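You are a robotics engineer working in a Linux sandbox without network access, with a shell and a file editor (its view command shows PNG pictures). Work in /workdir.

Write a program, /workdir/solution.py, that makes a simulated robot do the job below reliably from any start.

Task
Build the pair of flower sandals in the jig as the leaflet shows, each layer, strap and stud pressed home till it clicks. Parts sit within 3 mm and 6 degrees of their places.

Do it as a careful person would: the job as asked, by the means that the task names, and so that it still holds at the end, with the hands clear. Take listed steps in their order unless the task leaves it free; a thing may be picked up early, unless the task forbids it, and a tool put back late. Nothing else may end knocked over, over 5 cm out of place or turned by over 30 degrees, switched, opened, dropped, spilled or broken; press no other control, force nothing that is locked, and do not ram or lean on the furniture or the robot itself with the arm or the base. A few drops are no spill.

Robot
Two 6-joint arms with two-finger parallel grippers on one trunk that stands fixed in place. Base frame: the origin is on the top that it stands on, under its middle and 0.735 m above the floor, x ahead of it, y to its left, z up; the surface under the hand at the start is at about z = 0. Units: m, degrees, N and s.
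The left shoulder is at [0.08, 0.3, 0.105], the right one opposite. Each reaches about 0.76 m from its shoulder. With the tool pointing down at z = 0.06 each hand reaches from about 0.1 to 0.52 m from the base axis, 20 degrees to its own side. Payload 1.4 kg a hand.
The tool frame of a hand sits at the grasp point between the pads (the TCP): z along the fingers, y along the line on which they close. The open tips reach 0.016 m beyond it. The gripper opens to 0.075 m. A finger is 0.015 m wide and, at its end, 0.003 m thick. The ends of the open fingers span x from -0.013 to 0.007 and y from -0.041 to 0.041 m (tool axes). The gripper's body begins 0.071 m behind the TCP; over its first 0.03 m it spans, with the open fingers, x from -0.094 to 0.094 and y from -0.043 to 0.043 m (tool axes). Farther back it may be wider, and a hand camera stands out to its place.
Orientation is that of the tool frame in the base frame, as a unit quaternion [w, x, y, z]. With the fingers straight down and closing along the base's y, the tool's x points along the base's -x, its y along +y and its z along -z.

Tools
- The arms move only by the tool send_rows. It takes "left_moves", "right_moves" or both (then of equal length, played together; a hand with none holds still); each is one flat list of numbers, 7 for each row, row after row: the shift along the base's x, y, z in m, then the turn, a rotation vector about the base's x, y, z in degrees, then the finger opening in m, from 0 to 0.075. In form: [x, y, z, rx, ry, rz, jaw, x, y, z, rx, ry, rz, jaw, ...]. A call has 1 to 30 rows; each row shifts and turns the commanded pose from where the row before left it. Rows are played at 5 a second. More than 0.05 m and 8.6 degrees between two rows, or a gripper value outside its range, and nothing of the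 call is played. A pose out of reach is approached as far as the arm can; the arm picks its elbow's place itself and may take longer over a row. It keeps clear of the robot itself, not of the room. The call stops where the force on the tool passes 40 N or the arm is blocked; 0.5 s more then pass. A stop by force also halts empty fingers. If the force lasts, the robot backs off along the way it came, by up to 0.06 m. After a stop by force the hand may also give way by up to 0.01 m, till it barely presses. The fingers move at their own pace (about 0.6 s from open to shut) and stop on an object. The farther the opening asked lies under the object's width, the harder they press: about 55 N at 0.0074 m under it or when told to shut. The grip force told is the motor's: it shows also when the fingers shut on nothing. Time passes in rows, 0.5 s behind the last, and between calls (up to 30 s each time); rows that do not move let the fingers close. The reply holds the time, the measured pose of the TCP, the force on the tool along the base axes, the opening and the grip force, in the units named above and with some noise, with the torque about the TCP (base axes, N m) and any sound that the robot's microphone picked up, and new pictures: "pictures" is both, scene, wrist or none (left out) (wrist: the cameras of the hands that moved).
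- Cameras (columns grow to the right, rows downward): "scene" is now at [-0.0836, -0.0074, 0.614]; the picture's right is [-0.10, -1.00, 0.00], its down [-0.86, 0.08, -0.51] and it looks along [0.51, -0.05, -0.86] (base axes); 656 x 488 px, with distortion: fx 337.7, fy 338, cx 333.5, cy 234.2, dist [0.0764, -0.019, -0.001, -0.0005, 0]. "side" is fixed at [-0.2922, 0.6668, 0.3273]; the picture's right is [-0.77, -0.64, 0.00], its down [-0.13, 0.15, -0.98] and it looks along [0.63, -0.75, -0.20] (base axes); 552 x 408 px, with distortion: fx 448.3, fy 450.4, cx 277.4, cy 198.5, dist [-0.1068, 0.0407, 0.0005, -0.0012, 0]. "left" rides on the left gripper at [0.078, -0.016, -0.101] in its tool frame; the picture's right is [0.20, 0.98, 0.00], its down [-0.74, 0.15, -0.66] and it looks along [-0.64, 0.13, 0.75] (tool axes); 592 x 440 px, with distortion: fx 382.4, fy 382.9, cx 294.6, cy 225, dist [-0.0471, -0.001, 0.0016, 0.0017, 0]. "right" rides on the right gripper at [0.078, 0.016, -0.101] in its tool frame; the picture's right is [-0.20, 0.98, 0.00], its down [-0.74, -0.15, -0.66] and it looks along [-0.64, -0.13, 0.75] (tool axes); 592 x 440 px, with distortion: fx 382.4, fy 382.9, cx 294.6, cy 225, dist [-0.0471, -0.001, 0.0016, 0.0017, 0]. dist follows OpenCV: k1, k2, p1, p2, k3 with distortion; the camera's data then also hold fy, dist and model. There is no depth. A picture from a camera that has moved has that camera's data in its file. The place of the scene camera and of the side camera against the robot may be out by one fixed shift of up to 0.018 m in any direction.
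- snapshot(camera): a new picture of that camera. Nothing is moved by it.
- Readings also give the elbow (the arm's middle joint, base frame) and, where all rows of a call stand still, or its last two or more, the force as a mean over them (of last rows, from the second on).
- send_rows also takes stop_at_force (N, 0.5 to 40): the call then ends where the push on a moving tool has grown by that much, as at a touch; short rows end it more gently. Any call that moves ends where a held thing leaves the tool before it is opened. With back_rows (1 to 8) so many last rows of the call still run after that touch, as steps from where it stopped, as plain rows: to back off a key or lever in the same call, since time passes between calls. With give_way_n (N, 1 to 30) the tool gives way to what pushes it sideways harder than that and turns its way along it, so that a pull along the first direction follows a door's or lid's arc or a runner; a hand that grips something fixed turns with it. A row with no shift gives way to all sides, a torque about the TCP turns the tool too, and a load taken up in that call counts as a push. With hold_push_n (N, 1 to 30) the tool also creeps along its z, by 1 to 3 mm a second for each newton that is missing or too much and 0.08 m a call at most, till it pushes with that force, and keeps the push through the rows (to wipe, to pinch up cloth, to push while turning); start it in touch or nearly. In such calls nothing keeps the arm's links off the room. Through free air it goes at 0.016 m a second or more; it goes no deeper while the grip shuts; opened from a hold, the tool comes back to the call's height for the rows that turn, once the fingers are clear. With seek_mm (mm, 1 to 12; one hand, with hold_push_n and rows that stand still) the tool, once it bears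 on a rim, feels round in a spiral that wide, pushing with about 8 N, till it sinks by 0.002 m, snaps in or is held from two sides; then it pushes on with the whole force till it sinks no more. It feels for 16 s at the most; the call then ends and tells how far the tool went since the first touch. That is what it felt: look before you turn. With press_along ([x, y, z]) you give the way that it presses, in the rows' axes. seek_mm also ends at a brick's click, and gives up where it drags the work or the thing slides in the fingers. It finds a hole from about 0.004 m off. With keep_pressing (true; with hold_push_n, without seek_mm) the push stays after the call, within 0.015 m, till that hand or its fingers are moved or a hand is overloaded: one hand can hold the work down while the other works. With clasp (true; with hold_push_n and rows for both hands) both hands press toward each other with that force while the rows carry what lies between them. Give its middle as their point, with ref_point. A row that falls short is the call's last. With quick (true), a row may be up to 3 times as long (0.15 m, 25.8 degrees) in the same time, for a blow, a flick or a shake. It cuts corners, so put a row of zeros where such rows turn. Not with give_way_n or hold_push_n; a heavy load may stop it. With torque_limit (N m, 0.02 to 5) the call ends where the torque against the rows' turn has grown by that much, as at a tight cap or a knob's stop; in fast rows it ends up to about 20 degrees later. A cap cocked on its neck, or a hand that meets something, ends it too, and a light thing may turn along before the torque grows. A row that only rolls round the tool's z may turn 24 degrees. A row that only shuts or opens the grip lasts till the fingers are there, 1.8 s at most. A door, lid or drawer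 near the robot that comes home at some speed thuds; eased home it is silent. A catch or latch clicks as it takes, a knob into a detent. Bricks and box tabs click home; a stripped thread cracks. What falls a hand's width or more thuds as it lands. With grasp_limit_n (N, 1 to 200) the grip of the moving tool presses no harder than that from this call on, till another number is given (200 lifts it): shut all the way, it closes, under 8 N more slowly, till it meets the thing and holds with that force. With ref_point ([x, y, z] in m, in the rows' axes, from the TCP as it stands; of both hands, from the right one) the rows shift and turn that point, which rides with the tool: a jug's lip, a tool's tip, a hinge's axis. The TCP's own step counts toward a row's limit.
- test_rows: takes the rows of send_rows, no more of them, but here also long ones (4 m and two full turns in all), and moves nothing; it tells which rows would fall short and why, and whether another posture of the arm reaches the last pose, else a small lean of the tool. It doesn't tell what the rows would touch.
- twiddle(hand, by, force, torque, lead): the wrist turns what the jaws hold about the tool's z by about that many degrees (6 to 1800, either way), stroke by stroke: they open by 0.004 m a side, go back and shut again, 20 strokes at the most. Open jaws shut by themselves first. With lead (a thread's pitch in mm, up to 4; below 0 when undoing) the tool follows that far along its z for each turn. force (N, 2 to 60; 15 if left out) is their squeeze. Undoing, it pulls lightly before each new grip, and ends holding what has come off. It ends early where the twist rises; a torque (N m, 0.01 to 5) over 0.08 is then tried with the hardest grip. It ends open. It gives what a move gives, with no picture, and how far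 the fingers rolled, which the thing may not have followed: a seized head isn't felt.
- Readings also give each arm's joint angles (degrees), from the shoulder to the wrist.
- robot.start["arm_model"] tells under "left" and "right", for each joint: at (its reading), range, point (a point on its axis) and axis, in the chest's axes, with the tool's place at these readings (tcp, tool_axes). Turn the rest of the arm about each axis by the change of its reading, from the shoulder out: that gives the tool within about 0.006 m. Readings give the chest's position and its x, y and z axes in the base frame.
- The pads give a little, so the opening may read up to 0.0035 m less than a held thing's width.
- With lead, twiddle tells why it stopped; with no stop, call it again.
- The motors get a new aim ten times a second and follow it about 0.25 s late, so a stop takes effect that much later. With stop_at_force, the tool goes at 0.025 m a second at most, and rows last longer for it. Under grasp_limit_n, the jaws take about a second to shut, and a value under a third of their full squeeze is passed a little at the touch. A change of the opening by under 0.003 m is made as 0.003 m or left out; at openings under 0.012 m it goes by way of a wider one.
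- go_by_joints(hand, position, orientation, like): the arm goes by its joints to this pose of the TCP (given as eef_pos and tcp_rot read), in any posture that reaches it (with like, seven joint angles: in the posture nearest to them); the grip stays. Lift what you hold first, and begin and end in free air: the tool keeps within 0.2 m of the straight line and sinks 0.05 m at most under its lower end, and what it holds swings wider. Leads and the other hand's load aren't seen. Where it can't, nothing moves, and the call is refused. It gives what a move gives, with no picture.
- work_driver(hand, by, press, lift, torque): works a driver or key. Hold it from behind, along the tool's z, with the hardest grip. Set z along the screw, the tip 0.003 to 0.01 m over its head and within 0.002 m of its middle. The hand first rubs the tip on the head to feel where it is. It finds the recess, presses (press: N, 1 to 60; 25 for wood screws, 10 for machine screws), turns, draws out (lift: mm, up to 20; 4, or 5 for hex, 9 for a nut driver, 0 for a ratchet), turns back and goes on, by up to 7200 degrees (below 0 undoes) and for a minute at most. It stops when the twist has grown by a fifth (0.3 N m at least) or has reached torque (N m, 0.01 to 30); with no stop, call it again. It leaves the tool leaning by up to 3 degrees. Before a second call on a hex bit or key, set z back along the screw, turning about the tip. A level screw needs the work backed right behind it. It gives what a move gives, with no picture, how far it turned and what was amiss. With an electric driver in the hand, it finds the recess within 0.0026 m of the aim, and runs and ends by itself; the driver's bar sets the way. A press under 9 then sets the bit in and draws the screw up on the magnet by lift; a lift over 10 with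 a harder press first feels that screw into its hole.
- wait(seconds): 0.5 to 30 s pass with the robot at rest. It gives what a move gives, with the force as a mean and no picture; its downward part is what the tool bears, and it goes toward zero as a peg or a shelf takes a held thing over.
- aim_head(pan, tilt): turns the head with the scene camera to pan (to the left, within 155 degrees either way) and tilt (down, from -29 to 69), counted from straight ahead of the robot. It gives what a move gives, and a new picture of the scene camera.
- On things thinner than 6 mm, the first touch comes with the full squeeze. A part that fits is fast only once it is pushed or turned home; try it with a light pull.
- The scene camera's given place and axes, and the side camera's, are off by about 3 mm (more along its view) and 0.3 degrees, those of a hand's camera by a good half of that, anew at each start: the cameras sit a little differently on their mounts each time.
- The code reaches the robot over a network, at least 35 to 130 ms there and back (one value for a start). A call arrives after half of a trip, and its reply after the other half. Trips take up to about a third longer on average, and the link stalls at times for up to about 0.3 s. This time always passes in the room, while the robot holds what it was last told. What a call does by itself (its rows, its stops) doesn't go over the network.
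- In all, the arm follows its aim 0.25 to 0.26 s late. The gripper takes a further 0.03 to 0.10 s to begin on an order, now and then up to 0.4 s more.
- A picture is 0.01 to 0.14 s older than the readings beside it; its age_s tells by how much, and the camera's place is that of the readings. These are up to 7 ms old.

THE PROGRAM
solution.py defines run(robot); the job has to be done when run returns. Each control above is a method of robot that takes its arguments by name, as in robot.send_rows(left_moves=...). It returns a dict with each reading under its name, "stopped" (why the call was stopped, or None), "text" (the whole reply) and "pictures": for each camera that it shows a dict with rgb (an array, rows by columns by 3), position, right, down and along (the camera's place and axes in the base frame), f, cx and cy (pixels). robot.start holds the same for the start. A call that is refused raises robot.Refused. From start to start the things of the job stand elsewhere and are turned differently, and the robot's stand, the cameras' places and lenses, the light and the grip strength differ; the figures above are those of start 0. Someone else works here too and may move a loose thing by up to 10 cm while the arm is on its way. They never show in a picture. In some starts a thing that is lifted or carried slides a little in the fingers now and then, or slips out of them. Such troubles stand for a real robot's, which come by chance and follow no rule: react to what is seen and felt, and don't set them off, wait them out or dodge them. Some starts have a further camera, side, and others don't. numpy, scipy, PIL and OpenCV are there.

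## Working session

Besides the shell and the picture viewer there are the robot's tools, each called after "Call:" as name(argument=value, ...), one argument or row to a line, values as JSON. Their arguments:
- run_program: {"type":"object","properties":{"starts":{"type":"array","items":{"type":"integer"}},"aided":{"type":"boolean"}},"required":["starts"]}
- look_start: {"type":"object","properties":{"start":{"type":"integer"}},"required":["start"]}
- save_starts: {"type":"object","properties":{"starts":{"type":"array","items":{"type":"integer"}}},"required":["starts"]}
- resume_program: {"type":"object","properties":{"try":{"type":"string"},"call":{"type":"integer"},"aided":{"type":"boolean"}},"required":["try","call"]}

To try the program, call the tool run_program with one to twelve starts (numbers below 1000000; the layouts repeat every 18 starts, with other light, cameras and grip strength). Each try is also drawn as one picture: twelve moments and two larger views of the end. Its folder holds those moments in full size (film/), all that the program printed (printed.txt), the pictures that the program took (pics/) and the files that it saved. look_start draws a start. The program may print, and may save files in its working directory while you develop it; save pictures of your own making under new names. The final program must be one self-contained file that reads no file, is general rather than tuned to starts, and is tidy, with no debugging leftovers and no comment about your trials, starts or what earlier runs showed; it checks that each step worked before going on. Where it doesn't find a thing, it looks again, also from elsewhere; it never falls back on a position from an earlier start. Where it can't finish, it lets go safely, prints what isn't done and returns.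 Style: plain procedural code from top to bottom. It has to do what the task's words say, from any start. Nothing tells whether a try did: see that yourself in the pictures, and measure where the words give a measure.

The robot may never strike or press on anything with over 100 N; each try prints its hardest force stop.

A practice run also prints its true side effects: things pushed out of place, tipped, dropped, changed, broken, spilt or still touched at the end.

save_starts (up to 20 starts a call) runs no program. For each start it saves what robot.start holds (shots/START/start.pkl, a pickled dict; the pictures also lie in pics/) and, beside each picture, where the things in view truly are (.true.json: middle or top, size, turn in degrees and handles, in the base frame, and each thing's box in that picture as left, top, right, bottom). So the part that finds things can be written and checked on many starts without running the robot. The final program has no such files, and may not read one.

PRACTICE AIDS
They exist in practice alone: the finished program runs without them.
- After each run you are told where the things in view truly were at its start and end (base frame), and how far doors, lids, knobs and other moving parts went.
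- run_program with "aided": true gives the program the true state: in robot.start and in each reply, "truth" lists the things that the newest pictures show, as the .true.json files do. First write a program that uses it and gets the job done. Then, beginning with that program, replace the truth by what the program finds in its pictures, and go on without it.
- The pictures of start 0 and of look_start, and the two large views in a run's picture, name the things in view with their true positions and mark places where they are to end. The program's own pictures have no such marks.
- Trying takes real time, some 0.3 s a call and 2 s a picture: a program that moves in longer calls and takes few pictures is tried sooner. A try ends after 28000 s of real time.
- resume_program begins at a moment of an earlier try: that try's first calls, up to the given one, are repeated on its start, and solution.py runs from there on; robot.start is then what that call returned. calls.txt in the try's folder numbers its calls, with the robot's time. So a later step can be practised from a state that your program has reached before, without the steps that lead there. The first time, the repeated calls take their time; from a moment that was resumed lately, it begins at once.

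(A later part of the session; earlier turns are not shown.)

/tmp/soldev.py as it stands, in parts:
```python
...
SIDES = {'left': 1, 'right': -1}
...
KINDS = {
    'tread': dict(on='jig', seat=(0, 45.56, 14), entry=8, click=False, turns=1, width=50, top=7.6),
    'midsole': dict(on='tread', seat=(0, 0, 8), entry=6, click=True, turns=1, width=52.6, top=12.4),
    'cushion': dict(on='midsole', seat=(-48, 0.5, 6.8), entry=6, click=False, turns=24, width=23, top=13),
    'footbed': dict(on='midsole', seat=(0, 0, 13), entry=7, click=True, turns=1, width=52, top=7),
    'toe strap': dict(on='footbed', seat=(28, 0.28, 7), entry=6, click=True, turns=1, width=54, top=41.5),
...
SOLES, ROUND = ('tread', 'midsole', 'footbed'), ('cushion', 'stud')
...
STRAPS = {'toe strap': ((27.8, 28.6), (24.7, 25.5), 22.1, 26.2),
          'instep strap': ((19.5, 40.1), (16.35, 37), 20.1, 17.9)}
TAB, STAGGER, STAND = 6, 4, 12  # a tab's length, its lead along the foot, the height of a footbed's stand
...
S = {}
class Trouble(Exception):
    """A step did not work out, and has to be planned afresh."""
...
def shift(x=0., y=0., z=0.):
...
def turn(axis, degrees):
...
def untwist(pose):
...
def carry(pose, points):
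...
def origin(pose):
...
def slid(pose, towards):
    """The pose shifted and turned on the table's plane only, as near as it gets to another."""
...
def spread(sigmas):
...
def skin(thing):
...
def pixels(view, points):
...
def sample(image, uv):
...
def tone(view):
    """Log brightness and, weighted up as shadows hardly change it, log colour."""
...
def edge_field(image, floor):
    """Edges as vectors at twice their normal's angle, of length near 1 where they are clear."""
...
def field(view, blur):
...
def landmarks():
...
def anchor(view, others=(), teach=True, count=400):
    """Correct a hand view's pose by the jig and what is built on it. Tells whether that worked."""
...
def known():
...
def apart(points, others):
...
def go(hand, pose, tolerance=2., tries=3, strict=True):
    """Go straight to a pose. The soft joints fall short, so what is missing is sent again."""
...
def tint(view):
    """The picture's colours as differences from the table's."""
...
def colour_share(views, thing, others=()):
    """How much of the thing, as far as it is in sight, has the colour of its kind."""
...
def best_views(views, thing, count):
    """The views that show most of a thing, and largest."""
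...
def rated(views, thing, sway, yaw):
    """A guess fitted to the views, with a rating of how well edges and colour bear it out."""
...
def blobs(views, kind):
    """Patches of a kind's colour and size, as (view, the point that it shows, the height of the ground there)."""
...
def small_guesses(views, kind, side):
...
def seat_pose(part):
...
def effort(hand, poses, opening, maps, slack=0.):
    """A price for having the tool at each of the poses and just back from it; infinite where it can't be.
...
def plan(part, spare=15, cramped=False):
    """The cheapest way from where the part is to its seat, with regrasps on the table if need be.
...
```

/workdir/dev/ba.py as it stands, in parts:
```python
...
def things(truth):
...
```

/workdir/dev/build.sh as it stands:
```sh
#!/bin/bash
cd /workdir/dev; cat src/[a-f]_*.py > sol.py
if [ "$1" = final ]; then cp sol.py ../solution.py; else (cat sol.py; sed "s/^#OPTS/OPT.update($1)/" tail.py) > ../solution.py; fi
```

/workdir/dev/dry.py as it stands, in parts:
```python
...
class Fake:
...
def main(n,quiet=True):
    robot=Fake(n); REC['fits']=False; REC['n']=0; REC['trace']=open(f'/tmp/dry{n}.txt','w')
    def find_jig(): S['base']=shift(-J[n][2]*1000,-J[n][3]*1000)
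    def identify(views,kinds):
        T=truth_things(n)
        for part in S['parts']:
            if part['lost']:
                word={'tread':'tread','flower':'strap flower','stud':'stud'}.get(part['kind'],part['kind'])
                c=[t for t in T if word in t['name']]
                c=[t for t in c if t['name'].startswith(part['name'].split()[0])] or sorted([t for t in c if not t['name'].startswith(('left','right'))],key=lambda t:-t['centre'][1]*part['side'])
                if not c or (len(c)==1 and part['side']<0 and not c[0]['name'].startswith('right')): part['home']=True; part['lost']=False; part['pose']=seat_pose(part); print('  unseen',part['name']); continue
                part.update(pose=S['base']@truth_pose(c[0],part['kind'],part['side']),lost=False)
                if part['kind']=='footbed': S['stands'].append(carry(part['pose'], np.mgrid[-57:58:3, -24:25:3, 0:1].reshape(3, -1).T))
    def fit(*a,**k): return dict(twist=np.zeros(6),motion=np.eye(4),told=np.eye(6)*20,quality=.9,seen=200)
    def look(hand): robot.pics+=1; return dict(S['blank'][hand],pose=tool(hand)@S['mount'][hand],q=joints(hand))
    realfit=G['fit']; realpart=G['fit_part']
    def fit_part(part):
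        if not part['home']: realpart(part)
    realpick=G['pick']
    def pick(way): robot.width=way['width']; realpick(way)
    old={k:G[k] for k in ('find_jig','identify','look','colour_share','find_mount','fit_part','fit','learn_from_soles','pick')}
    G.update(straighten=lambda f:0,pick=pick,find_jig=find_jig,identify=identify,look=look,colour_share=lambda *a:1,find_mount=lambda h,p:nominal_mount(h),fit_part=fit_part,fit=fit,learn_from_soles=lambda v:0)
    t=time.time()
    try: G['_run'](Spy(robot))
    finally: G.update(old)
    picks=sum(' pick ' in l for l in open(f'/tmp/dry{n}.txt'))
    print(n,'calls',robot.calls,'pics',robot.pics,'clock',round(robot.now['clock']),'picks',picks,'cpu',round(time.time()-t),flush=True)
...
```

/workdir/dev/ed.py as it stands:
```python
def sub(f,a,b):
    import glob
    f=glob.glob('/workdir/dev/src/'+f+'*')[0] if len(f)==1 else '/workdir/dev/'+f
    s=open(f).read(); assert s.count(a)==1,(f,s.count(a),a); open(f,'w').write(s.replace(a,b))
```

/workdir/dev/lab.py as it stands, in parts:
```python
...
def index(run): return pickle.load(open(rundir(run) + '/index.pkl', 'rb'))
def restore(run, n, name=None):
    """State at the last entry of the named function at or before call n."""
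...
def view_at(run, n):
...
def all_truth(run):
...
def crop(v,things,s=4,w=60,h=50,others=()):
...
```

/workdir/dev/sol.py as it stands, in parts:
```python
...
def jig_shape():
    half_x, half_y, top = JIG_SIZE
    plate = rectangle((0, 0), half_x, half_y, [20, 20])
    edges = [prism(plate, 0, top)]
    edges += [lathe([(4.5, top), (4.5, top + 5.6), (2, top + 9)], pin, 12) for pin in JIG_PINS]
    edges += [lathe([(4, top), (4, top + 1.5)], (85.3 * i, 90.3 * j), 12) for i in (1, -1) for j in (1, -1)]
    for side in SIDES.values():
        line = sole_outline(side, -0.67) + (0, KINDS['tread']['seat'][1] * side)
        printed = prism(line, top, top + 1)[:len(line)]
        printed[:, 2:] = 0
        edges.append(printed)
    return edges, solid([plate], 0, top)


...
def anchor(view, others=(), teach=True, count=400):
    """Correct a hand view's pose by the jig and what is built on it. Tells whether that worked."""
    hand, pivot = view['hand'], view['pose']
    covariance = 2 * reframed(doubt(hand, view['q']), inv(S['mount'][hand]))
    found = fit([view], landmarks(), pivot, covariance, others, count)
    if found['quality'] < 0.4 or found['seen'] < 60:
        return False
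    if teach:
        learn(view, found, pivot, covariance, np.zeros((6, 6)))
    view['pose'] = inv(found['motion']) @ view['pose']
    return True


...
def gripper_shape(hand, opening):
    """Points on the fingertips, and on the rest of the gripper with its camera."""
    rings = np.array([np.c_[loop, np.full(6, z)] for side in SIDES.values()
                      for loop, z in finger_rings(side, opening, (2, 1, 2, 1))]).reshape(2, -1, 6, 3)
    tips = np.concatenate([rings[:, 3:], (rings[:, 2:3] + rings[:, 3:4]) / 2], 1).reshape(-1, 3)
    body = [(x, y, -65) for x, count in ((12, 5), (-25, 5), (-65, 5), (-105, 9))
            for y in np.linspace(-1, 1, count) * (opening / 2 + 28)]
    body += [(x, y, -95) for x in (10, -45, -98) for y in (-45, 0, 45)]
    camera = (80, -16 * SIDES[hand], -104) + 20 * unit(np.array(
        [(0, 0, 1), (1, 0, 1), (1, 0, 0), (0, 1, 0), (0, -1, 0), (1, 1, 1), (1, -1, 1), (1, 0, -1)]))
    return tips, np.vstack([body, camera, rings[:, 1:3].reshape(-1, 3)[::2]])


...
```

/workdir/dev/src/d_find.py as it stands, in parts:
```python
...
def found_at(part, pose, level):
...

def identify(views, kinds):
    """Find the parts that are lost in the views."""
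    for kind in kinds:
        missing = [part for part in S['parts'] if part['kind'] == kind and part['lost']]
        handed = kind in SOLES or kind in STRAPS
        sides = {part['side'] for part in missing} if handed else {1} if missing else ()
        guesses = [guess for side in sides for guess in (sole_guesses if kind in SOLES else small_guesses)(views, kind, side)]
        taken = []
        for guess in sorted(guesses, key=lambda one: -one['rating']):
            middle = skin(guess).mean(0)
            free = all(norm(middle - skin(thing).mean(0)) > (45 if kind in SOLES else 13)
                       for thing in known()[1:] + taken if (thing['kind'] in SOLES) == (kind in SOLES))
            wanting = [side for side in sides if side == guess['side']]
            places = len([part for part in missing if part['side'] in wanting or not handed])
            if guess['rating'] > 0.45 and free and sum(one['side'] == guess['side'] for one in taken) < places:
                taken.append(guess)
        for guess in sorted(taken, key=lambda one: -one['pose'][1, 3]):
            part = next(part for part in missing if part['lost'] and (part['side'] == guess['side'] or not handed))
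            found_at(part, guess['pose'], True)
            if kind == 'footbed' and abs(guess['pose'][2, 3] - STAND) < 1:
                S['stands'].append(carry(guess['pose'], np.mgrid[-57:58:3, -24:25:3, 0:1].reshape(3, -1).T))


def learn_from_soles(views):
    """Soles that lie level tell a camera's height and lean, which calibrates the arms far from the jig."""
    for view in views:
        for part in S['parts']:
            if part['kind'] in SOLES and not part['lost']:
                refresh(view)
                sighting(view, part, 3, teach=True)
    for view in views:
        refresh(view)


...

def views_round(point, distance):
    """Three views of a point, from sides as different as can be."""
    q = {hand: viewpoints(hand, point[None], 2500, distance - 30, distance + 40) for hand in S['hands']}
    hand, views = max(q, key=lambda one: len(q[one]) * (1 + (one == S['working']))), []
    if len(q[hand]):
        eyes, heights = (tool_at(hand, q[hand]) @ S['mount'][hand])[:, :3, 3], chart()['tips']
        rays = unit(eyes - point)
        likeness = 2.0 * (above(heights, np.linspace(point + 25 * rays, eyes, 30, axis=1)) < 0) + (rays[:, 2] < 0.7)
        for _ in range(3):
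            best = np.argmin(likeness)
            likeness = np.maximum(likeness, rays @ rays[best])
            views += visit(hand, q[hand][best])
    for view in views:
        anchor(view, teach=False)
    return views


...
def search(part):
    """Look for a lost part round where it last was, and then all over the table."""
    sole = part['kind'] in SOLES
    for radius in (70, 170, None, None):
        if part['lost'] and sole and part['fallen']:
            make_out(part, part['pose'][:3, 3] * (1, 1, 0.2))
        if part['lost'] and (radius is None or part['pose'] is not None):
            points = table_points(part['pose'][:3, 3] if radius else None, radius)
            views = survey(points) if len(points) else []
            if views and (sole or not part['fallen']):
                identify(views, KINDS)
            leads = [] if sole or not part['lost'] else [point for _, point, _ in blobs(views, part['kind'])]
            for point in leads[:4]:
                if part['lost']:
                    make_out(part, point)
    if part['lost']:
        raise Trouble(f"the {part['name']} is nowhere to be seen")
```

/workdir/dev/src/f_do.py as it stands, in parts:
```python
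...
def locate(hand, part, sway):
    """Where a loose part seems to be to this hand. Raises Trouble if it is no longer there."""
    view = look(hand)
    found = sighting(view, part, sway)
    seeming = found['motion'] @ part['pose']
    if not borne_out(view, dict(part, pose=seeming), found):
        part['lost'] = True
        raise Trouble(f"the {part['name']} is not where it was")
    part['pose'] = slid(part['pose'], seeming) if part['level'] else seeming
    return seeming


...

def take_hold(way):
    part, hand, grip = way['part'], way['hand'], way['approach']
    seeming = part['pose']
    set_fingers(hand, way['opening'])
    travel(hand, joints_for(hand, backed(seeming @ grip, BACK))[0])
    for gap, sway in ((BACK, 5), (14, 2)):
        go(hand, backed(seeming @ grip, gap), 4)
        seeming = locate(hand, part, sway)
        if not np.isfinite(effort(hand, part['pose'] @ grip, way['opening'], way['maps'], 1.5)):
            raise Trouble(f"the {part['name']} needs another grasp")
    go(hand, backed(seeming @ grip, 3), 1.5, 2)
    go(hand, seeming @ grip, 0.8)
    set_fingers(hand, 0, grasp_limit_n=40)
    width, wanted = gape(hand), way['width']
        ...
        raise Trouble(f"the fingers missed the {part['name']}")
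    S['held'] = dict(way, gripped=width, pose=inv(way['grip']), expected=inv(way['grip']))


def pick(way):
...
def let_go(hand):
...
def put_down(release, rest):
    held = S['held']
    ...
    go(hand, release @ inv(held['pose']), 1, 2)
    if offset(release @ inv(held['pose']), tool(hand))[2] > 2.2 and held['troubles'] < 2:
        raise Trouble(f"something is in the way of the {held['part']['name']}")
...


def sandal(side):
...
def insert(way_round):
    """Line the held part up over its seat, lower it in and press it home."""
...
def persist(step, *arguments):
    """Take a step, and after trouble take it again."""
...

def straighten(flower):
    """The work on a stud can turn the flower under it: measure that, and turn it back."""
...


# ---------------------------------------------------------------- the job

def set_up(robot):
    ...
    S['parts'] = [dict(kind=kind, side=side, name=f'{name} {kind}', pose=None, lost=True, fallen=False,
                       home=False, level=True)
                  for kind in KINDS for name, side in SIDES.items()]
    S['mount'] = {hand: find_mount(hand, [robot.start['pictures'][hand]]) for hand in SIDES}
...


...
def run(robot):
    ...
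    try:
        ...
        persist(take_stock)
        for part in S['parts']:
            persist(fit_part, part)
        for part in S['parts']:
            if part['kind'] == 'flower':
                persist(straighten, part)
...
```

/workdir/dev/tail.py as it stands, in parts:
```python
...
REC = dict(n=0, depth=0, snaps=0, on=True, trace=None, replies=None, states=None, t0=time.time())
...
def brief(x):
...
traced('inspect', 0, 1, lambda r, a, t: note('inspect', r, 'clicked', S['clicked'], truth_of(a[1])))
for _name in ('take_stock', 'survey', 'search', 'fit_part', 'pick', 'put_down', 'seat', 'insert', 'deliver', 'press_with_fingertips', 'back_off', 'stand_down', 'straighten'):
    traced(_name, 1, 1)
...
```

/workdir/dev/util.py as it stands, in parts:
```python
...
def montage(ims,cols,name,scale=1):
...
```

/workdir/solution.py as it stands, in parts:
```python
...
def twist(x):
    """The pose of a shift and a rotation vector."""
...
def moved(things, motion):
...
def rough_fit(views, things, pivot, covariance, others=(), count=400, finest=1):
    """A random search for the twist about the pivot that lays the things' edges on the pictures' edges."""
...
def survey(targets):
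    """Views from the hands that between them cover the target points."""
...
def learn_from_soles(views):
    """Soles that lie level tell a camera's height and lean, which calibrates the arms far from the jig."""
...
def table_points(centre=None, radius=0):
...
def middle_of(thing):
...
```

View /workdir/view/a.png

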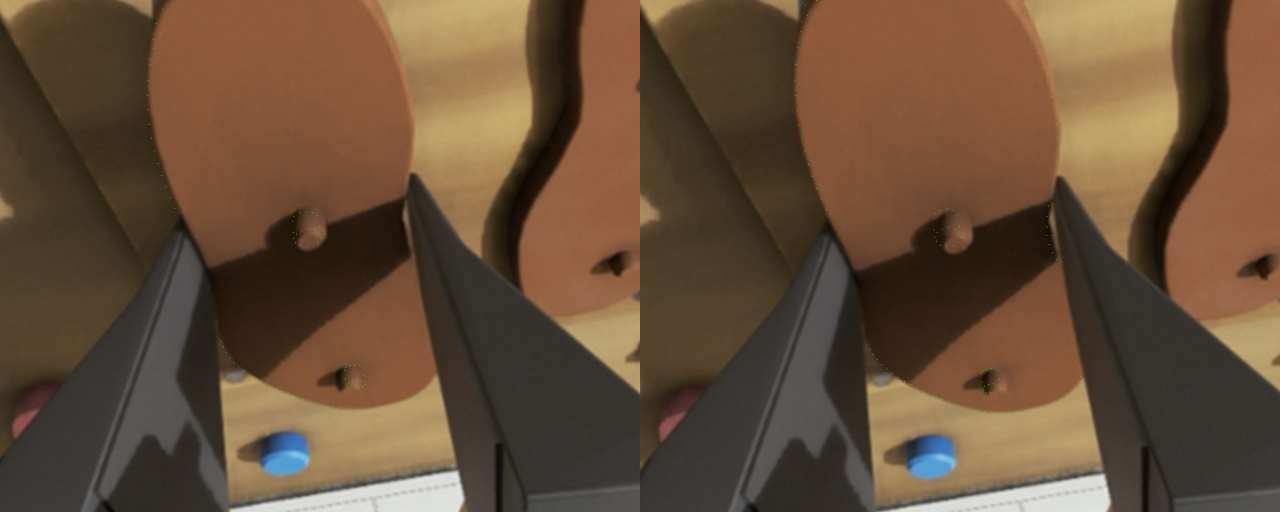

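```bash
cd /workdir/dev; python - <<'E'
from ed import sub
a=open('src/d_find.py').read()
i,j=a.index('def identify('),a.index('def learn_from_soles')
a=a[:i]+'''def identify(views, kinds):
    """Find the parts that are lost in the views. Of guesses at one place, the best rated holds."""
    missing = {}
    for part in S['parts']:
        if part['lost'] and part['kind'] in kinds:
            handed = part['kind'] in SOLES or part['kind'] in STRAPS
            missing.setdefault((part['kind'], part['side'] if handed else 1), []).append(part)
    guesses = [guess for kind, side in missing
               for guess in (sole_guesses if kind in SOLES else small_guesses)(views, kind, side)]
    for guess in sorted(guesses, key=lambda one: -one['rating']):
        sole, parts = guess['kind'] in SOLES, missing[guess['kind'], guess['side']]
        free = all(norm(skin(guess).mean(0) - skin(thing).mean(0)) > (45 if sole else 13)
                   for thing in known()[1:] if (thing['kind'] in SOLES) == sole)
        if parts and free and guess['rating'] > 0.42:
            found_at(parts.pop(0 if guess['pose'][1, 3] > 0 else -1), guess['pose'], True)
            if guess['kind'] == 'footbed' and abs(guess['pose'][2, 3] - STAND) < 1:
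                S['stands'].append(carry(guess['pose'], np.mgrid[-57:58:3, -24:25:3, 0:1].reshape(3, -1).T))


'''+a[j:]
open('src/d_find.py','w').write(a)
sub('d',"    for radius in (70, 170, None, None):\n","    for radius in (70, 170, None, None)[np.clip(part['misses'] - 1, 0, 2):]:\n")
sub('f',"        part['lost'] = True\n","        part.update(lost=True, misses=part['misses'] + 1)\n")
sub('f',"home=False, level=True)\n","home=False, level=True, misses=0)\n")
sub('c',"((12, 5), (-25, 5), (-65, 5), (-105, 9))","((12, 3), (-25, 3), (-55, 5), (-74, 5), (-90, 7), (-105, 9))")
sub('f',"[2] > 2.2 and held['troubles'] < 2:","[2] > (2.2 if held['part']['kind'] in STRAPS else 4.5) and held['troubles'] < 2:")
sub('b',"""    found = fit([view], landmarks(), pivot, covariance, others, count)
""","""    marks = [mark for mark in landmarks() if all(mark is not thing for thing in others)]
    found = fit([view], marks, pivot, covariance, others, count)
""")
sub('b','''"""Correct a hand view's pose by the jig and what is built on it. Tells whether that worked."""''','''"""Correct a hand view's pose by the jig and what is built on it, but for the others. Tells whether that worked."""''')
sub('d',"def views_round(point, distance):","def views_round(point, distance, others=()):")
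sub('d',"        anchor(view, teach=False)\n","        anchor(view, others, teach=False)\n")
sub('f',"""    S['held'] = dict(way, gripped=width, pose=inv(way['grip']), expected=inv(way['grip']))
""","""    S['held'] = dict(way, gripped=width, pose=inv(way['grip']), expected=inv(way['grip']))
    return seeming @ way['grip']
""")
sub('f','''def take_hold(way):
''','''def take_hold(way):
    """Home in on a part and shut the fingers on it. Gives the tool's pose that was aimed at."""
''')
a=open('src/f_do.py').read()
i,j=a.index('def straighten('),a.index('# ---------------------------------------------------------------- the job')
a=a[:i]+'''def nudge(part, motion):
    """Move a part that is home by a small motion."""
    way = plan(part) or plan(part, 8)
    if not way:
        raise Trouble(f"the {part['name']} cannot be reached")
    go(way['hand'], motion @ take_hold(way), 0.6, 4)
    let_go(way['hand'])


def true_up(side):
    """Measure a finished sandal. Centre it between the pins and turn its flower back, if the work has moved them."""
    parts = {part['kind']: part for part in sandal(side)}
    for _ in range(5):
        if S['held']:
            let_go(S['held']['hand'])
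        for part in parts.values():
            part.update(pose=seat_pose(part), lost=False)
        pivot, places = parts['footbed']['pose'], np.array([part['pose'][:3, 3] for part in parts.values()])
        views = views_round(pivot[:3, 3], 230, known()[1:])
        whole = fit(views, sandal(side), pivot, spread((2, 2, 0.5, 0.3, 0.3, 2)), [S['jig'], *sandal(-side)], 1000)
        motion = slid(pivot, whole['motion'] @ pivot) @ inv(pivot)
        for part in parts.values():
            part['pose'] = motion @ part['pose']
        flower, axis = parts['flower'], origin(parts['flower']['pose'])
        others = [thing for thing in known() if thing is not flower]
        petals = fit(views, [flower], axis, spread((0.8, 0.8, 0.5, 0.5, 0.5, 18)), others, 1000)
        flower['pose'] = flower['pose'] @ turn('z', petals['twist'][5])
        yaw = (untwist(flower['pose'])[5] + 36) % 72 - 36
        if whole['quality'] > 0.4 and norm(carry(motion, places) - places, axis=1).max() > 1.7:
            nudge(parts['footbed'], inv(motion))
        elif petals['quality'] > 0.5 and abs(yaw) > 4:
            nudge(flower, axis @ turn('z', -yaw) @ inv(axis))
        else:
            return


'''+a[j:]
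open('src/f_do.py','w').write(a)
sub('f',"""        for part in S['parts']:
            if part['kind'] == 'flower':
                persist(straighten, part)
""","""        for side in SIDES.values():
            persist(true_up, side)
""")
sub('tail.py',"'straighten'):","'true_up', 'nudge'):")
sub('dry.py',"straighten=lambda f:0,","")
E
./build.sh; bash dryall.sh; python - <<'E'
import sys; sys.path.insert(0,'/workdir/dev')
from lab import *
REC['fits']=False
for run in ('17_5','17_6','17_9','17_10','17_11','16_1','16_3','16_8'):
    n=[e[0] for e in index(run) if e[1]=='fit_part'][0]
    restore(run,n,'fit_part'); R=S['robot'].R; old={p['name']:p['pose'] for p in S['parts']}
    views=[view_at(run,k) for k in R if R[k][1].get('pictures')=='wrist' and k<=n]
    for p in S['parts']: p.update(lost=True,pose=None)
    S['stands']=[]; REC['trace']=open('/dev/null','w')
    identify(views,SOLES); identify(views,KINDS)
    print(run,[(p['name'],None if p['lost'] else untwist(p['pose'])[:2].round().tolist()) for p in S['parts'] if p['lost'] or min(norm(p['pose'][:2,3]-o[:2,3]) for k,o in old.items() if o is not None and p['kind'] in k)>4],[k for k,o in old.items() if o is None])
    if run=='17_10':
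        restore(run,10**6,'stand_down'); S['mishaps']=[]
        print([brief(plan(p)) for p in S['parts'] if p['kind']=='footbed'])
E
```

```text
  1 0 calls 441 pics 158 clock 806 picks 22 cpu 26
  1 1 calls 459 pics 167 clock 815 picks 24 cpu 28
  1 2 calls 490 pics 180 clock 860 picks 27 cpu 31
  1   unseen right instep strap
  1 3 calls 377 pics 144 clock 703 picks 18 cpu 20
  1 4 calls 431 pics 158 clock 769 picks 22 cpu 27
  1 5 calls 484 pics 172 clock 886 picks 25 cpu 30
  1 6 calls 457 pics 164 clock 828 picks 23 cpu 26
  1 7 calls 471 pics 167 clock 859 picks 24 cpu 28
  1 8 calls 453 pics 165 clock 813 picks 23 cpu 27
  1 9 calls 452 pics 164 clock 825 picks 23 cpu 26
  1 10 calls 451 pics 164 clock 803 picks 23 cpu 25
  1 the left arm has no free way
  1 11 calls 447 pics 167 clock 787 picks 24 cpu 27
  1 12 calls 447 pics 166 clock 794 picks 23 cpu 29
  1 13 calls 456 pics 162 clock 830 picks 23 cpu 28
  1 14 calls 442 pics 161 clock 793 picks 22 cpu 26
  1 15 calls 462 pics 169 clock 832 picks 24 cpu 29
  1 16 calls 455 pics 165 clock 824 picks 23 cpu 28
  1 17 calls 470 pics 168 clock 862 picks 24 cpu 29
17_5 [] []
17_6 [] []
17_9 [('left midsole', [161.0, 170.0]), ('left footbed', [1.0, 305.0]), ('right instep strap', [-35.0, -351.0])] ['left footbed']
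17_10 [] []
['left footbed left grip [-17.6   3.   18.3   0.  -15.    0. ] seating True', 'right footbed right grip [-17.6  -3.   18.3   0.  -15.    0. ] seating True']
17_11 [] []
16_1 [] []
16_3 [('right toe strap', None), ('right instep strap', None)] ['right toe strap', 'right instep strap']
16_8 [] []
```

```bash
cd /workdir/dev; cat > /tmp/x.py <<'E'
import sys; sys.path.insert(0,'/workdir/dev')
from lab import *
REC['fits']=False
for run in ('17_9','16_3'):
    n=[e[0] for e in index(run) if e[1]=='fit_part'][0]
    restore(run,n,'fit_part'); R=S['robot'].R
    views=[view_at(run,k) for k in R if R[k][1].get('pictures')=='wrist' and k<=n]
    for p in S['parts']:
        if p['kind'] in STRAPS: p.update(lost=True,pose=None)
    T=[(t['name'],carry(S['base'],np.array([t['centre']])*1000)[0][:2].round().tolist()) for t in all_truth(run) if 'right' in t['name'] and 'strap' in t['name'] and t['centre'][2]<.012]
    print(run,T[:4]); print([p.round().tolist() for _,p,_ in blobs(views,'toe strap')])
    for kind in STRAPS:
        g=sorted(small_guesses(views,kind,-1),key=lambda o:-o['rating'])[:5]
        print(kind,[(round(float(o['rating']),2),skin(o).mean(0).round().tolist()) for o in g])
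    if run=='16_3':
        ims=[]
        for nm,c in dict(T[::-1]).items():
            th=dict(kind='stud',side=1,pose=shift(*c,10))
            ims+=[crop(v,[th],3,50,40) for v in best_views(views,th,3)]
        montage(ims,3,'a')
E
python /tmp/x.py
```

```text
17_9 [('right toe strap', [-42.0, -372.0]), ('right instep strap', [180.0, -201.0]), ('right toe strap', [64.0, -227.0]), ('right instep strap', [180.0, -202.0])]
[[235.0, 304.0, 11.0], [132.0, 277.0, 10.0], [226.0, 297.0, 10.0], [-54.0, -375.0, 11.0], [165.0, -200.0, 11.0], [150.0, 140.0, 11.0], [173.0, -218.0, 11.0], [117.0, 257.0, 10.0], [171.0, -198.0, 11.0], [-40.0, -369.0, 11.0], [-58.0, -384.0, 11.0]]
toe strap [(0.72, [-50.0, -374.0, 12.0]), (0.68, [-50.0, -375.0, 12.0]), (0.62, [-49.0, -377.0, 12.0]), (0.62, [-55.0, -373.0, 12.0]), (0.48, [135.0, 276.0, 12.0])]
instep strap [(0.65, [-35.0, -350.0, 27.0]), (0.6, [171.0, -204.0, 11.0]), (0.58, [170.0, -204.0, 11.0]), (0.56, [169.0, -200.0, 11.0]), (0.5, [168.0, -199.0, 11.0])]
16_3 [('right toe strap', [104.0, -247.0]), ('right instep strap', [314.0, -255.0]), ('right instep strap', [168.0, -215.0]), ('right instep strap', [168.0, -215.0])]
[[118.0, 303.0, 11.0], [-47.0, 280.0, 11.0], [117.0, 285.0, 11.0], [314.0, -264.0, 10.0], [-41.0, 292.0, 10.0], [125.0, 311.0, 10.0]]
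toe strap [(0.53, [115.0, 305.0, 24.0]), (0.53, [113.0, 302.0, 24.0]), (0.53, [115.0, 305.0, 24.0]), (0.51, [112.0, 304.0, 24.0]), (0.49, [113.0, 306.0, 24.0])]
instep strap [(0.6, [-42.0, 284.0, 11.0]), (0.48, [-45.0, 284.0, 11.0]), (0.37, [-45.0, 283.0, 11.0]), (0.33, [113.0, 293.0, 27.0]), (0.33, [113.0, 293.0, 27.0])]
```

View /workdir/view/a.png

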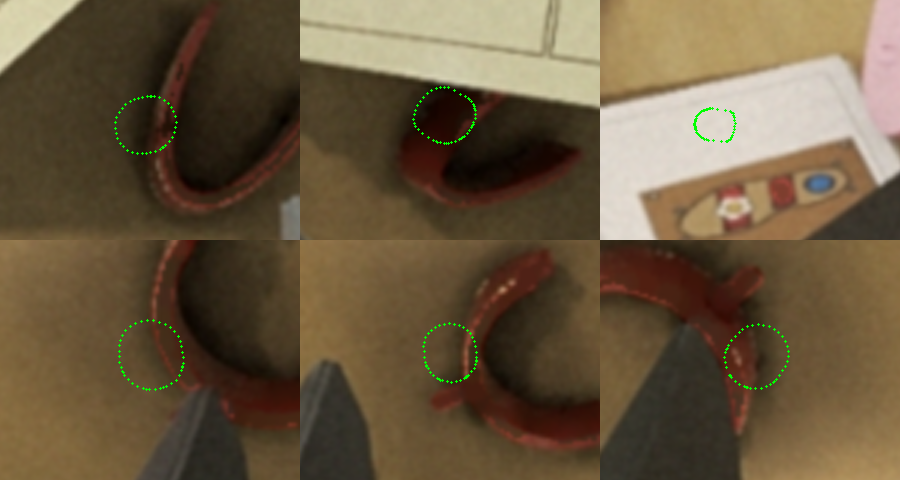

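```bash
cd /workdir/dev; python - <<'E'
from ed import sub
sub('d',"""        guesses += [rated([view], thing, 3, 7) for thing in things[:3]]
""","""        for guess in (rated([view], thing, 3, 7) for thing in things[:3]):
            if guess['rating'] > 0.42:
                again = [rated([one], guess, 2.5, 3)['rating'] for one in best_views(views, guess, 3) if one is not view]
                guesses.append(dict(guess, rating=0.7 * guess['rating'] + 0.3 * max(again + [0.5 * guess['rating']])))
""")
sub('d',"""        free = all(norm(skin(guess).mean(0) - skin(thing).mean(0)) > (45 if sole else 13)
                   for thing in known()[1:] if (thing['kind'] in SOLES) == sole)
""","""        free = all(norm(skin(guess).mean(0) - skin(thing).mean(0)) > 45 if sole
                   else apart(skin(guess)[::2], skin(thing)[::2]) > 2.5
                   for thing in known()[1:] if (thing['kind'] in SOLES) == sole)
""")
sub('d',"rating=rating, rise=found['twist'][2])","rating=rating)")
E
grep -n "rise" src/*.py | head; ./build.sh; cat > /tmp/y.py <<'E'
import sys; sys.path.insert(0,'/workdir/dev')
from lab import *
REC['fits']=False
for run in sys.argv[1:]:
    n=[e[0] for e in index(run) if e[1]=='fit_part'][0]
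    restore(run,n,'fit_part'); R=S['robot'].R
    views=[view_at(run,k) for k in R if R[k][1].get('pictures')=='wrist' and k<=n]
    T={}
    for k in R:
        if k<=n+1:
            for t in R[k][2].get('truth') or []: T[t['name'],tuple(t['centre'])]=carry(S['base'],np.array([t['centre']])*1000)[0]
    for p in S['parts']: p.update(lost=True,pose=None)
    S['stands']=[]; REC['trace']=open('/dev/null','w'); t=time.time()
    identify(views,SOLES); identify(views,KINDS); t=time.time()-t
    W={'flower':'strap flower','stud':'stud','cushion':'cushion'}
    bad=[(p['name'],None if p['lost'] else skin(p).mean(0).round().tolist()) for p in S['parts'] if p['lost'] or min([norm(skin(p).mean(0)[:2]-c[:2]) for k,c in T.items() if W.get(p['kind'],p['name']) in k[0]]+[99])>19]
    r=[np.percentile(sample(tint(v),pixels(v,skin(p)))[:,0],50) for p in S['parts'] if p['kind'] in STRAPS and not p['lost'] for v in best_views(views,p,2)]
    r2=[np.percentile(sample(tint(v),pixels(v,skin(p)))[:,0],80) for p in S['parts'] if p['kind']=='tread' and not p['lost'] for v in best_views(views,p,2)]
    print(run,round(t),bad,np.round(np.sort(r),2)[[0,1,len(r)//2]].tolist(),np.round(max(r2),2),flush=True)
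E
(python /tmp/y.py 17_5 17_6 17_9 17_10 17_11 > /tmp/a.txt & python /tmp/y.py 16_1 16_2 16_3 16_4 16_8 15_0 > /tmp/b.txt; wait); cat /tmp/a.txt /tmp/b.txt
```

```text
src/a_base.py:271:        rise = a[1:] - a[:-1]
src/a_base.py:272:        edges.append(np.stack([a[:-1] + s * rise, unit(rise), np.roll(walls, 1, 1), walls], 2))
src/e_plan.py:75:    It rises near joint limits, in tight places, where the camera's sight is barred, and after mishaps there.
17_5 20 [] [0.38999998569488525, 0.41999998688697815, 0.6499999761581421] 0.24
17_6 21 [] [0.4300000071525574, 0.5199999809265137, 0.5799999833106995] 0.26
17_9 21 [] [0.3400000035762787, 0.36000001430511475, 0.5899999737739563] 0.23
17_10 21 [] [0.3499999940395355, 0.49000000953674316, 0.6499999761581421] 0.29
17_11 20 [] [0.4000000059604645, 0.6399999856948853, 0.7300000190734863] 0.32
16_1 19 [] [0.5199999809265137, 0.5299999713897705, 0.6499999761581421] 0.27
16_2 19 [] [0.5199999809265137, 0.6600000262260437, 0.7599999904632568] 0.29
16_3 19 [('right tread', [-30.0, -167.0, 7.0]), ('right midsole', [161.0, -165.0, 10.0]), ('right footbed', [-22.0, -312.0, 18.0]), ('right toe strap', None), ('right instep strap', None), ('right flower', [217.0, -300.0, 3.0])] [0.6499999761581421, 0.6600000262260437, 0.6899999976158142] 0.27
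16_4 20 [('right instep strap', None)] [0.5, 0.6100000143051147, 0.6899999976158142] 0.31
16_8 26 [] [0.3100000023841858, 0.49000000953674316, 0.5400000214576721] 0.23
15_0 20 [] [0.15000000596046448, 0.49000000953674316, 0.6200000047683716] 0.28
```

```bash
cd /workdir/dev; python - <<'E'
from ed import sub
sub('d',"""    'toe strap': lambda r, b: r > 0.5,
    'instep strap': lambda r, b: r > 0.5,""","""    'toe strap': lambda r, b: r > 0.42,
    'instep strap': lambda r, b: r > 0.42,""")
E
./build.sh;  (python /tmp/y.py 17_5 17_6 17_9 17_10 17_11 > /tmp/a.txt & python /tmp/y.py 16_1 16_2 16_3 16_4 16_8 15_0 > /tmp/b.txt; wait); cat /tmp/a.txt /tmp/b.txt | sed 's/\] \[0.*//'; sed -i "s/('17_9','16_3')/('16_4','16_3')/; s/if run=='16_3'/if run=='16_4'/" /tmp/x.py; python /tmp/x.py | cut -c1-330
```

```text
17_5 20 [
17_6 21 [
17_9 22 [
17_10 19 [
17_11 21 [
16_1 20 [
16_2 19 [
16_3 22 [('right tread', [-30.0, -167.0, 7.0]), ('right midsole', [161.0, -165.0, 10.0]), ('right footbed', [-22.0, -312.0, 18.0]), ('right toe strap', None), ('right instep strap', [326.0, -271.0, 11.0]), ('right flower', [217.0, -300.0, 3.0])
16_4 23 [('right instep strap', None)
16_8 25 [
15_0 22 [
16_4 [('right toe strap', [60.0, -378.0]), ('right instep strap', [180.0, -311.0]), ('right toe strap', [70.0, -333.0]), ('right instep strap', [180.0, -311.0])]
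[[179.0, -304.0, 11.0], [149.0, 333.0, 10.0], [253.0, 285.0, 11.0], [56.0, -390.0, 10.0], [69.0, -387.0, 11.0], [247.0, 278.0, 11.0], [124.0, 144.0, 11.0], [138.0, 142.0, 11.0], [124.0, -140.0, 10.0], [134.0, 327.0, 11.0], [159.0, 139.0, 11.0], [170.0, -317.0, 10.0], [84.0, -381.0, 11.0], [192.0, 128.0, 11.0], [121.0, 334.0, 11.
toe strap [(0.71, [62.0, -387.0, 12.0]), (0.69, [62.0, -388.0, 12.0]), (0.49, [70.0, -387.0, 12.0]), (0.49, [136.0, 327.0, 12.0]), (0.43, [117.0, 340.0, 12.0])]
instep strap [(0.42, [252.0, 278.0, 11.0]), (0.4, [123.0, 345.0, 11.0]), (0.38, [126.0, 335.0, 11.0])]
16_3 [('right toe strap', [104.0, -247.0]), ('right instep strap', [314.0, -255.0]), ('right instep strap', [168.0, -215.0]), ('right instep strap', [168.0, -215.0])]
[[117.0, 304.0, 10.0], [-47.0, 280.0, 10.0], [116.0, 286.0, 10.0], [122.0, -276.0, 10.0], [315.0, -264.0, 11.0], [141.0, 145.0, 11.0], [-42.0, 292.0, 10.0], [113.0, -268.0, 11.0], [125.0, 311.0, 10.0], [319.0, -276.0, 11.0], [132.0, 151.0, 11.0], [97.0, 153.0, 12.0]]
toe strap [(0.54, [115.0, 305.0, 24.0]), (0.53, [111.0, 304.0, 24.0]), (0.52, [114.0, 305.0, 24.0]), (0.51, [112.0, 304.0, 24.0]), (0.5, [115.0, 306.0, 24.0])]
instep strap [(0.61, [-42.0, 284.0, 11.0]), (0.59, [326.0, -271.0, 11.0]), (0.46, [326.0, -271.0, 11.0]), (0.44, [326.0, -270.0, 11.0]), (0.43, [-45.0, 285.0, 11.0])]
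```

```bash
cd /workdir/dev; cat > /tmp/x.py <<'E'
import sys; sys.path.insert(0,'/workdir/dev')
from lab import *
import lab
REC['fits']=False; ims=[]
for run,c in (('16_4',(178,-310)),('16_3',(118,-272))):
    n=[e[0] for e in index(run) if e[1]=='fit_part'][0]
    restore(run,n,'fit_part'); R=S['robot'].R
    views=[view_at(run,k) for k in R if R[k][1].get('pictures')=='wrist' and k<=n]
    kind='instep strap' if run=='16_4' else 'toe strap'
    print([None if p['lost'] else untwist(p['pose']) for p in S['parts'] if p['name']=='right '+kind])
    for p in S['parts']:
        if p['kind'] in STRAPS: p.update(lost=True,pose=None)
    real=lab.rated; B=[b for b in blobs(views,kind) if norm(b[1][:2]-c)<30]; rb=lab.blobs; lab.blobs=lambda *a:B
    def rated(v,t,*a):
        g=real(v,t,*a); print(round(g['rating'],2),round(colour_share(v,g),2),end=' | '); log.append((v[0],g)); return g
    lab.rated=rated; log=[]
    small_guesses(views,kind,-1); print(); lab.rated=real; lab.blobs=rb
    ims+=[crop(v,[g],3,60,50) for v,g in (log[0],log[-3],log[-1])]
montage(ims,3,'a')
E
python /tmp/x.py
```

```text
[None]
0.16 0.18 | 0.07 0.08 | 0.05 0.06 | 0.11 0.17 | 0.06 0.1 | 0.1 0.12 | 
[None]
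0.22 0.3 | 0.23 0.32 | 0.38 0.41 | 0.04 0.08 | 0.07 0.07 | 0.14 0.24 | 
```

View /workdir/view/a.png

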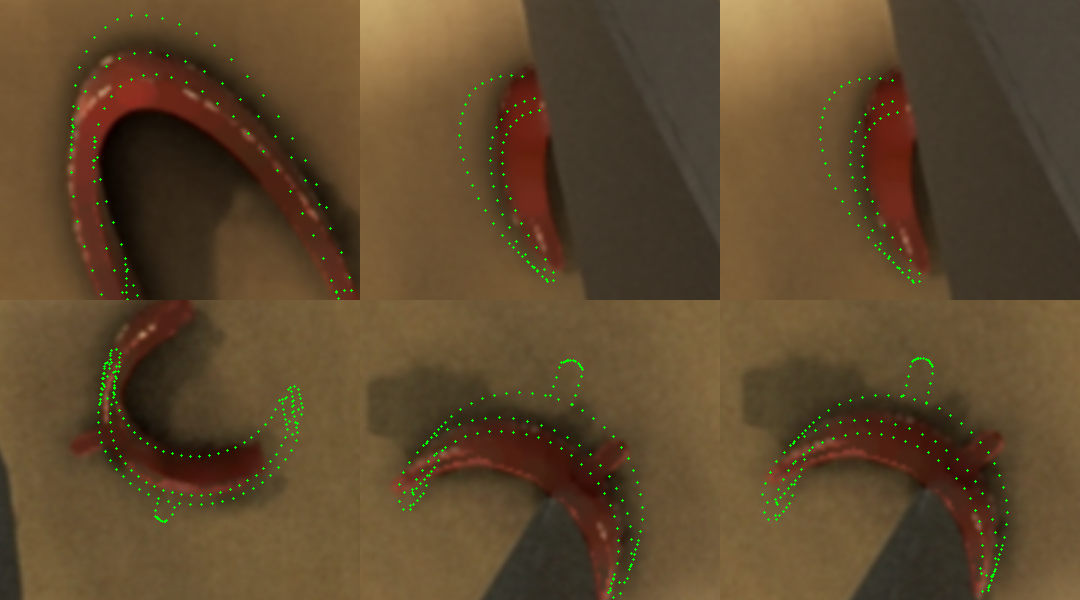

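```bash
cd /workdir/dev; python - <<'E'
from ed import sub
sub('d',"""            sway = spread((3, 3, 0.1, 0.1, 0.1, 5))
            things.sort(key=lambda one: -rough_fit([view], [one], origin(one['pose']), sway, count=100, finest=2)[1])
""","""            things = best_placed([view], things, spread((6, 6, 0.1, 0.1, 0.1, 5)))
""")
sub('d','''def small_guesses(''','''def middle_of(thing):
    return shift(*skin(thing).mean(0))


def best_placed(views, things, covariance):
    """Guesses, each moved to where it roughly fits the first view, from the best to the worst in all views."""
    scored = []
    for thing in things:
        pivot = middle_of(thing)
        found = [rough_fit([view], [thing], pivot, covariance, count=150, finest=2) for view in views]
        scored.append((-sum(score for _, score in found), moved([thing], pivot @ twist(found[0][0]) @ inv(pivot))[0]))
    return [thing for _, thing in sorted(scored, key=lambda one: one[0])]


def small_guesses(''')
sub('d','''def middle_of(thing):
    return shift(*skin(thing).mean(0))


def all_round_fit''','''def all_round_fit''')
sub('d',"""        sway, things = spread((3, 3, 3, lean, lean, 7)), [dict(part, pose=pose) for pose in poses]
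        things.sort(key=lambda one: -sum(rough_fit([view], [one], middle_of(one), sway, count=100, finest=2)[1]
                                         for view in views))
""","""        things = best_placed(views, [dict(part, pose=pose) for pose in poses], spread((3, 3, 2, lean, lean, 7)))
""")
sub('d',"for guess in (rated([view], thing, 3, 7) for thing in things[:3]):","for guess in (rated([view], thing, 3, 5) for thing in things[:3]):")
sub('f',"""    learn_from_soles(views)
    identify(views, KINDS)
""","""    learn_from_soles(views)
    identify(views, KINDS)
    if any(part['lost'] for part in S['parts']):
        identify(survey(table_points()), KINDS)
""")
E
./build.sh;  (python /tmp/y.py 17_5 17_6 17_9 17_10 17_11 > /tmp/a.txt & python /tmp/y.py 16_1 16_2 16_3 16_4 16_8 15_0 > /tmp/b.txt; wait); cat /tmp/a.txt /tmp/b.txt | sed 's/\] \[0.*//'; ./build.sh "drops={'tread':.3,'midsole':.4,'cushion':.7,'footbed':.5,'toe strap':.7,'instep strap':.7,'flower':.5,'stud':1}"; tail -c 300 ../solution.py | head -3; grep -n "^OPT" ../solution.py
```

```text
17_5 25 [
17_6 28 [
17_9 29 [
17_10 24 [
17_11 27 [
16_1 25 [
16_2 26 [
16_3 28 [('right tread', [-30.0, -167.0, 7.0]), ('right midsole', [161.0, -165.0, 10.0]), ('right footbed', [-22.0, -312.0, 18.0]), ('right instep strap', [327.0, -271.0, 11.0]), ('right flower', [217.0, -300.0, 3.0])
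16_4 31 [
16_8 36 [
15_0 32 [
start.pkl', 'wb'))
    try:
        if OPT.get('resume'):
1815:OPT = dict()
1816:OPT.update(drops={'tread':.3,'midsole':.4,'cushion':.7,'footbed':.5,'toe strap':.7,'instep strap':.7,'flower':.5,'stud':1})
```

Call:
run_program(
  starts=[12,13,14,15,16,17],
  aided=true,
)

```text
start 12: the simulator could not run this start; take another

start 13: the simulator could not run this start; take another

start 14: the simulator could not run this start; take another

start 15: the simulator could not run this start; take another

start 16: the simulator could not run this start; take another

start 17: the simulator could not run this start; take another
```

```bash
cd /workdir; ls -la runs | tail -12; ls runs/017_start7 runs/018* 2>&1 | head -30; df -h . /tmp | tail -2; du -sh runs; free -g | head -2; python -c "import ast;ast.parse(open('solution.py').read());print('ok')"
```

```text
drwxr-xr-x  4 agent agent 4096 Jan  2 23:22 017_start10
drwxr-xr-x  4 agent agent 4096 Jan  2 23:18 017_start11
drwxr-xr-x  4 agent agent 4096 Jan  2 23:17 017_start5
drwxr-xr-x  4 agent agent 4096 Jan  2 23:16 017_start6
drwxr-xr-x  4 agent agent 4096 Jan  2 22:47 017_start7
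drwxr-xr-x  4 agent agent 4096 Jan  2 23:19 017_start9
drwxr-xr-x  4 agent agent 4096 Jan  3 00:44 018_start12
drwxr-xr-x  4 agent agent 4096 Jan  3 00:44 018_start13
drwxr-xr-x  4 agent agent 4096 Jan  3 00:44 018_start14
drwxr-xr-x  4 agent agent 4096 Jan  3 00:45 018_start15
drwxr-xr-x  4 agent agent 4096 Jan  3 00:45 018_start16
drwxr-xr-x  4 agent agent 4096 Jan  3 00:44 018_start17
runs/017_start7:
index.pkl
pics
printed.txt
replies.pkl
solution.py
start.pkl
states.pkl
trace.txt

runs/018_start12:
index.pkl
pics
printed.txt
replies.pkl
solution.py
start.pkl
states.pkl
trace.txt

runs/018_start13:
index.pkl
pics
printed.txt
replies.pkl
solution.py
start.pkl
states.pkl
trace.txt

/dev/vda        252G  4.8G   77G   6% /
/dev/vda        252G  4.8G   77G   6% /
2.3G	runs
               total        used        free      shared  buff/cache   available
Mem:               3           0           3           0           0           3
ok
```

```bash
cd /workdir/runs; for d in 017_start7 018_*; do echo "== $d $(ls -l --time-style=+%H:%M:%S $d/trace.txt | awk '{print $6}') $(ls -l --time-style=+%H:%M:%S $d/solution.py | awk '{print $6}')"; tail -3 $d/trace.txt | sed 's/  */ /g' | cut -c1-160; tail -3 $d/printed.txt | cut -c1-200; done; dmesg 2>/dev/null | tail -5; free -m; cat /sys/fs/cgroup/memory.max /sys/fs/cgroup/memory.peak /sys/fs/cgroup/memory.events 2>/dev/null
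```

```text
== 017_start7 22:49:30 22:47:07
 75 181.2 right flower LOST
 75 181.2 left stud LOST
 75 181.2 right stud LOST
the right arm has no free way
== 018_start12 00:47:15 00:44:48
 75 175.7 right stud LOST
 75 175.7 errors [-0.1 0.8 0.7 3. 0.1 -1.1 0.5 0.5 14.4 18.4 -0.2 0. -1. -0.1 0. 0.1 -0. 0.1] 4.2s
 75 175.7 errors [ -1.1 0.3 -0.5 -3.6 -3.8 -0.6 0.7 0.6 -19. 9.4 1.1 -0.1 -0.5 -0.5 0.2 0.7 0.1 0. ] 4.2s
the right arm has no free way
== 018_start13 01:00:43 00:44:48
 81 195.0 right stud LOST
 81 195.0 errors [ 0.6 1. -0. -3.2 2. 1.6 0.5 0.4 -13.5 16.5 0.2 0.5 -1.2 -0.6 -0.2 -0.5 -0.1 -0.2] 92.9s
 81 195.0 errors [-0.2 0.6 -0. 0.9 -0. -3. 0.4 0.5 2.4 16.5 -1. -0.1 -0.9 -0.6 0.2 0.6 0. 0.1] 92.9s
== 018_start14 00:47:22 00:44:48
 75 178.6 right stud LOST
 75 178.6 errors [ 0.4 0.9 -0.1 -0.3 0.8 -1.8 0.3 0.6 -3.8 -0.4 -0.6 0.2 -1.1 -0.7 0.1 -0. -0.1 0. ] 4.3s
 75 178.6 errors [-0.3 0.7 -0. -0.8 -1.4 4.1 0.7 0.5 -4.3 -8.6 2.1 -0.1 -0.5 -0.1 -0.2 0.6 0.1 -0.1] 4.3s
== 018_start15 00:47:27 00:44:55
 75 176.7 right stud LOST
 75 176.7 errors [-0.5 0.5 0.5 1. -1.8 0.4 0.4 0.5 8.1 -5.3 1.4 0.1 -0.9 -0.6 0.2 0.3 0. -0.2] 3.0s
 75 176.7 errors [ 0.1 1. -0.5 3.7 0.2 -1.6 0.2 0.6 15.1 -4.9 -4.1 0.1 -1.2 -0.5 0.2 1. -0.1 -0. ] 3.0s
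== 018_start16 00:47:18 00:44:56
 76 178.1 right flower LOST
 76 178.1 left stud LOST
 76 178.1 right stud LOST
== 018_start17 00:47:22 00:44:48
 77 181.0 right stud LOST
 77 181.0 errors [ 0.1 0.7 -0.2 -4.4 1.3 -0.8 0.4 0.5 -7. 2.7 1. 0.1 -1. -0.4 0. -0.6 -0. -0.1] 4.1s
 77 181.0 errors [-0.6 0.9 -0.6 1.8 -1.9 -4. 0.5 0.5 16.7 -3.8 -0.8 -0.1 -0.7 -0.4 0.1 0.8 -0. -0. ] 4.1s
               total        used        free      shared  buff/cache   available
Mem:            3984         289        3771          13          93        3694
Swap:              0           0           0
```

```bash
cd /workdir/dev; python - <<'E'
from ed import sub
sub('b',"""    fields = view['fields']
    if blur not in fields:
""",'''    """The view's edges, blurred. They take much memory, so they are kept for the last few views only."""
    fields = view['fields']
    if not fields:
        KEPT_FIELDS.append(fields)
        if len(KEPT_FIELDS) > 6:
            KEPT_FIELDS.pop(0).clear()
    if blur not in fields:
''')
sub('b',"""        fields[blur] = (cv2.GaussianBlur(field(view, 0), (0, 0), blur) if blur else
                        edge_field(tone(view), 0.02) * (view['free'] > 3)[..., None])
""","""        if not fields:
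            fields[0] = edge_field(tone(view), 0.02) * (view['free'] > 3)[..., None]
        fields[blur] = cv2.GaussianBlur(fields[0], (0, 0), blur)
""")
sub('b',"""    if not fields:
        KEPT_FIELDS.append(fields)
        if len(KEPT_FIELDS) > 6:
            KEPT_FIELDS.pop(0).clear()
    if blur not in fields:
        if not fields:
            fields[0] = edge_field(tone(view), 0.02) * (view['free'] > 3)[..., None]
""","""    if not fields:
        fields[0] = edge_field(tone(view), 0.02) * (view['free'] > 3)[..., None]
        KEPT_FIELDS.append(fields)
        if len(KEPT_FIELDS) > 6:
            KEPT_FIELDS.pop(0).clear()
    if blur not in fields:
""")
sub('a',"S = {}\n","S = {}  # what is known of the robot and the room\nKEPT_FIELDS = []\n")
sub('b',"    return cv2.distanceTransform(np.pad(mask[1:-1, 1:-1], 1).astype(np.uint8), cv2.DIST_L2, 3)\n",
"    distances = cv2.distanceTransform(np.pad(mask[1:-1, 1:-1], 1).astype(np.uint8), cv2.DIST_L2, 3)\n    return np.ceil(distances).clip(0, 255).astype(np.uint8)\n")
sub('d',"""        view['tint'] = colours - np.median(sample(colours, uv) if len(uv) > 50 else colours.reshape(-1, 2), 0)
""","""        usual = np.median(sample(colours, uv) if len(uv) > 50 else colours.reshape(-1, 2), 0)
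        view['tint'] = (colours - usual).astype(np.float16)
""")
sub('e',"""    flat, opening = poses.reshape(-1, 4, 4)""","""    if poses.size > 16 * 12000:
        return np.concatenate([effort(hand, half, opening, maps, slack) for half in np.array_split(poses, 2)])
    flat, opening = poses.reshape(-1, 4, 4)""")
E
./build.sh; python mem.py; python /tmp/y.py 17_9 16_4 | sed 's/\] \[0.*//'
```

```text
92
views rss 355 kept 110 peak 121 1.5s
34
sight rss 360 kept 2 peak 32 0.2s
anchor rss 386 kept 6 peak 55 0.2s
soles rss 433 kept 53 peak 73 10.9s
rest rss 480 kept 18 peak 63 36.2s
plan rss 501 kept 4 peak 99 1.1s
plan rss 491 kept 4 peak 71 0.8s
route rss 495 kept 0 peak 48 0.0s
549
17_9 32 [
16_4 33 [
```

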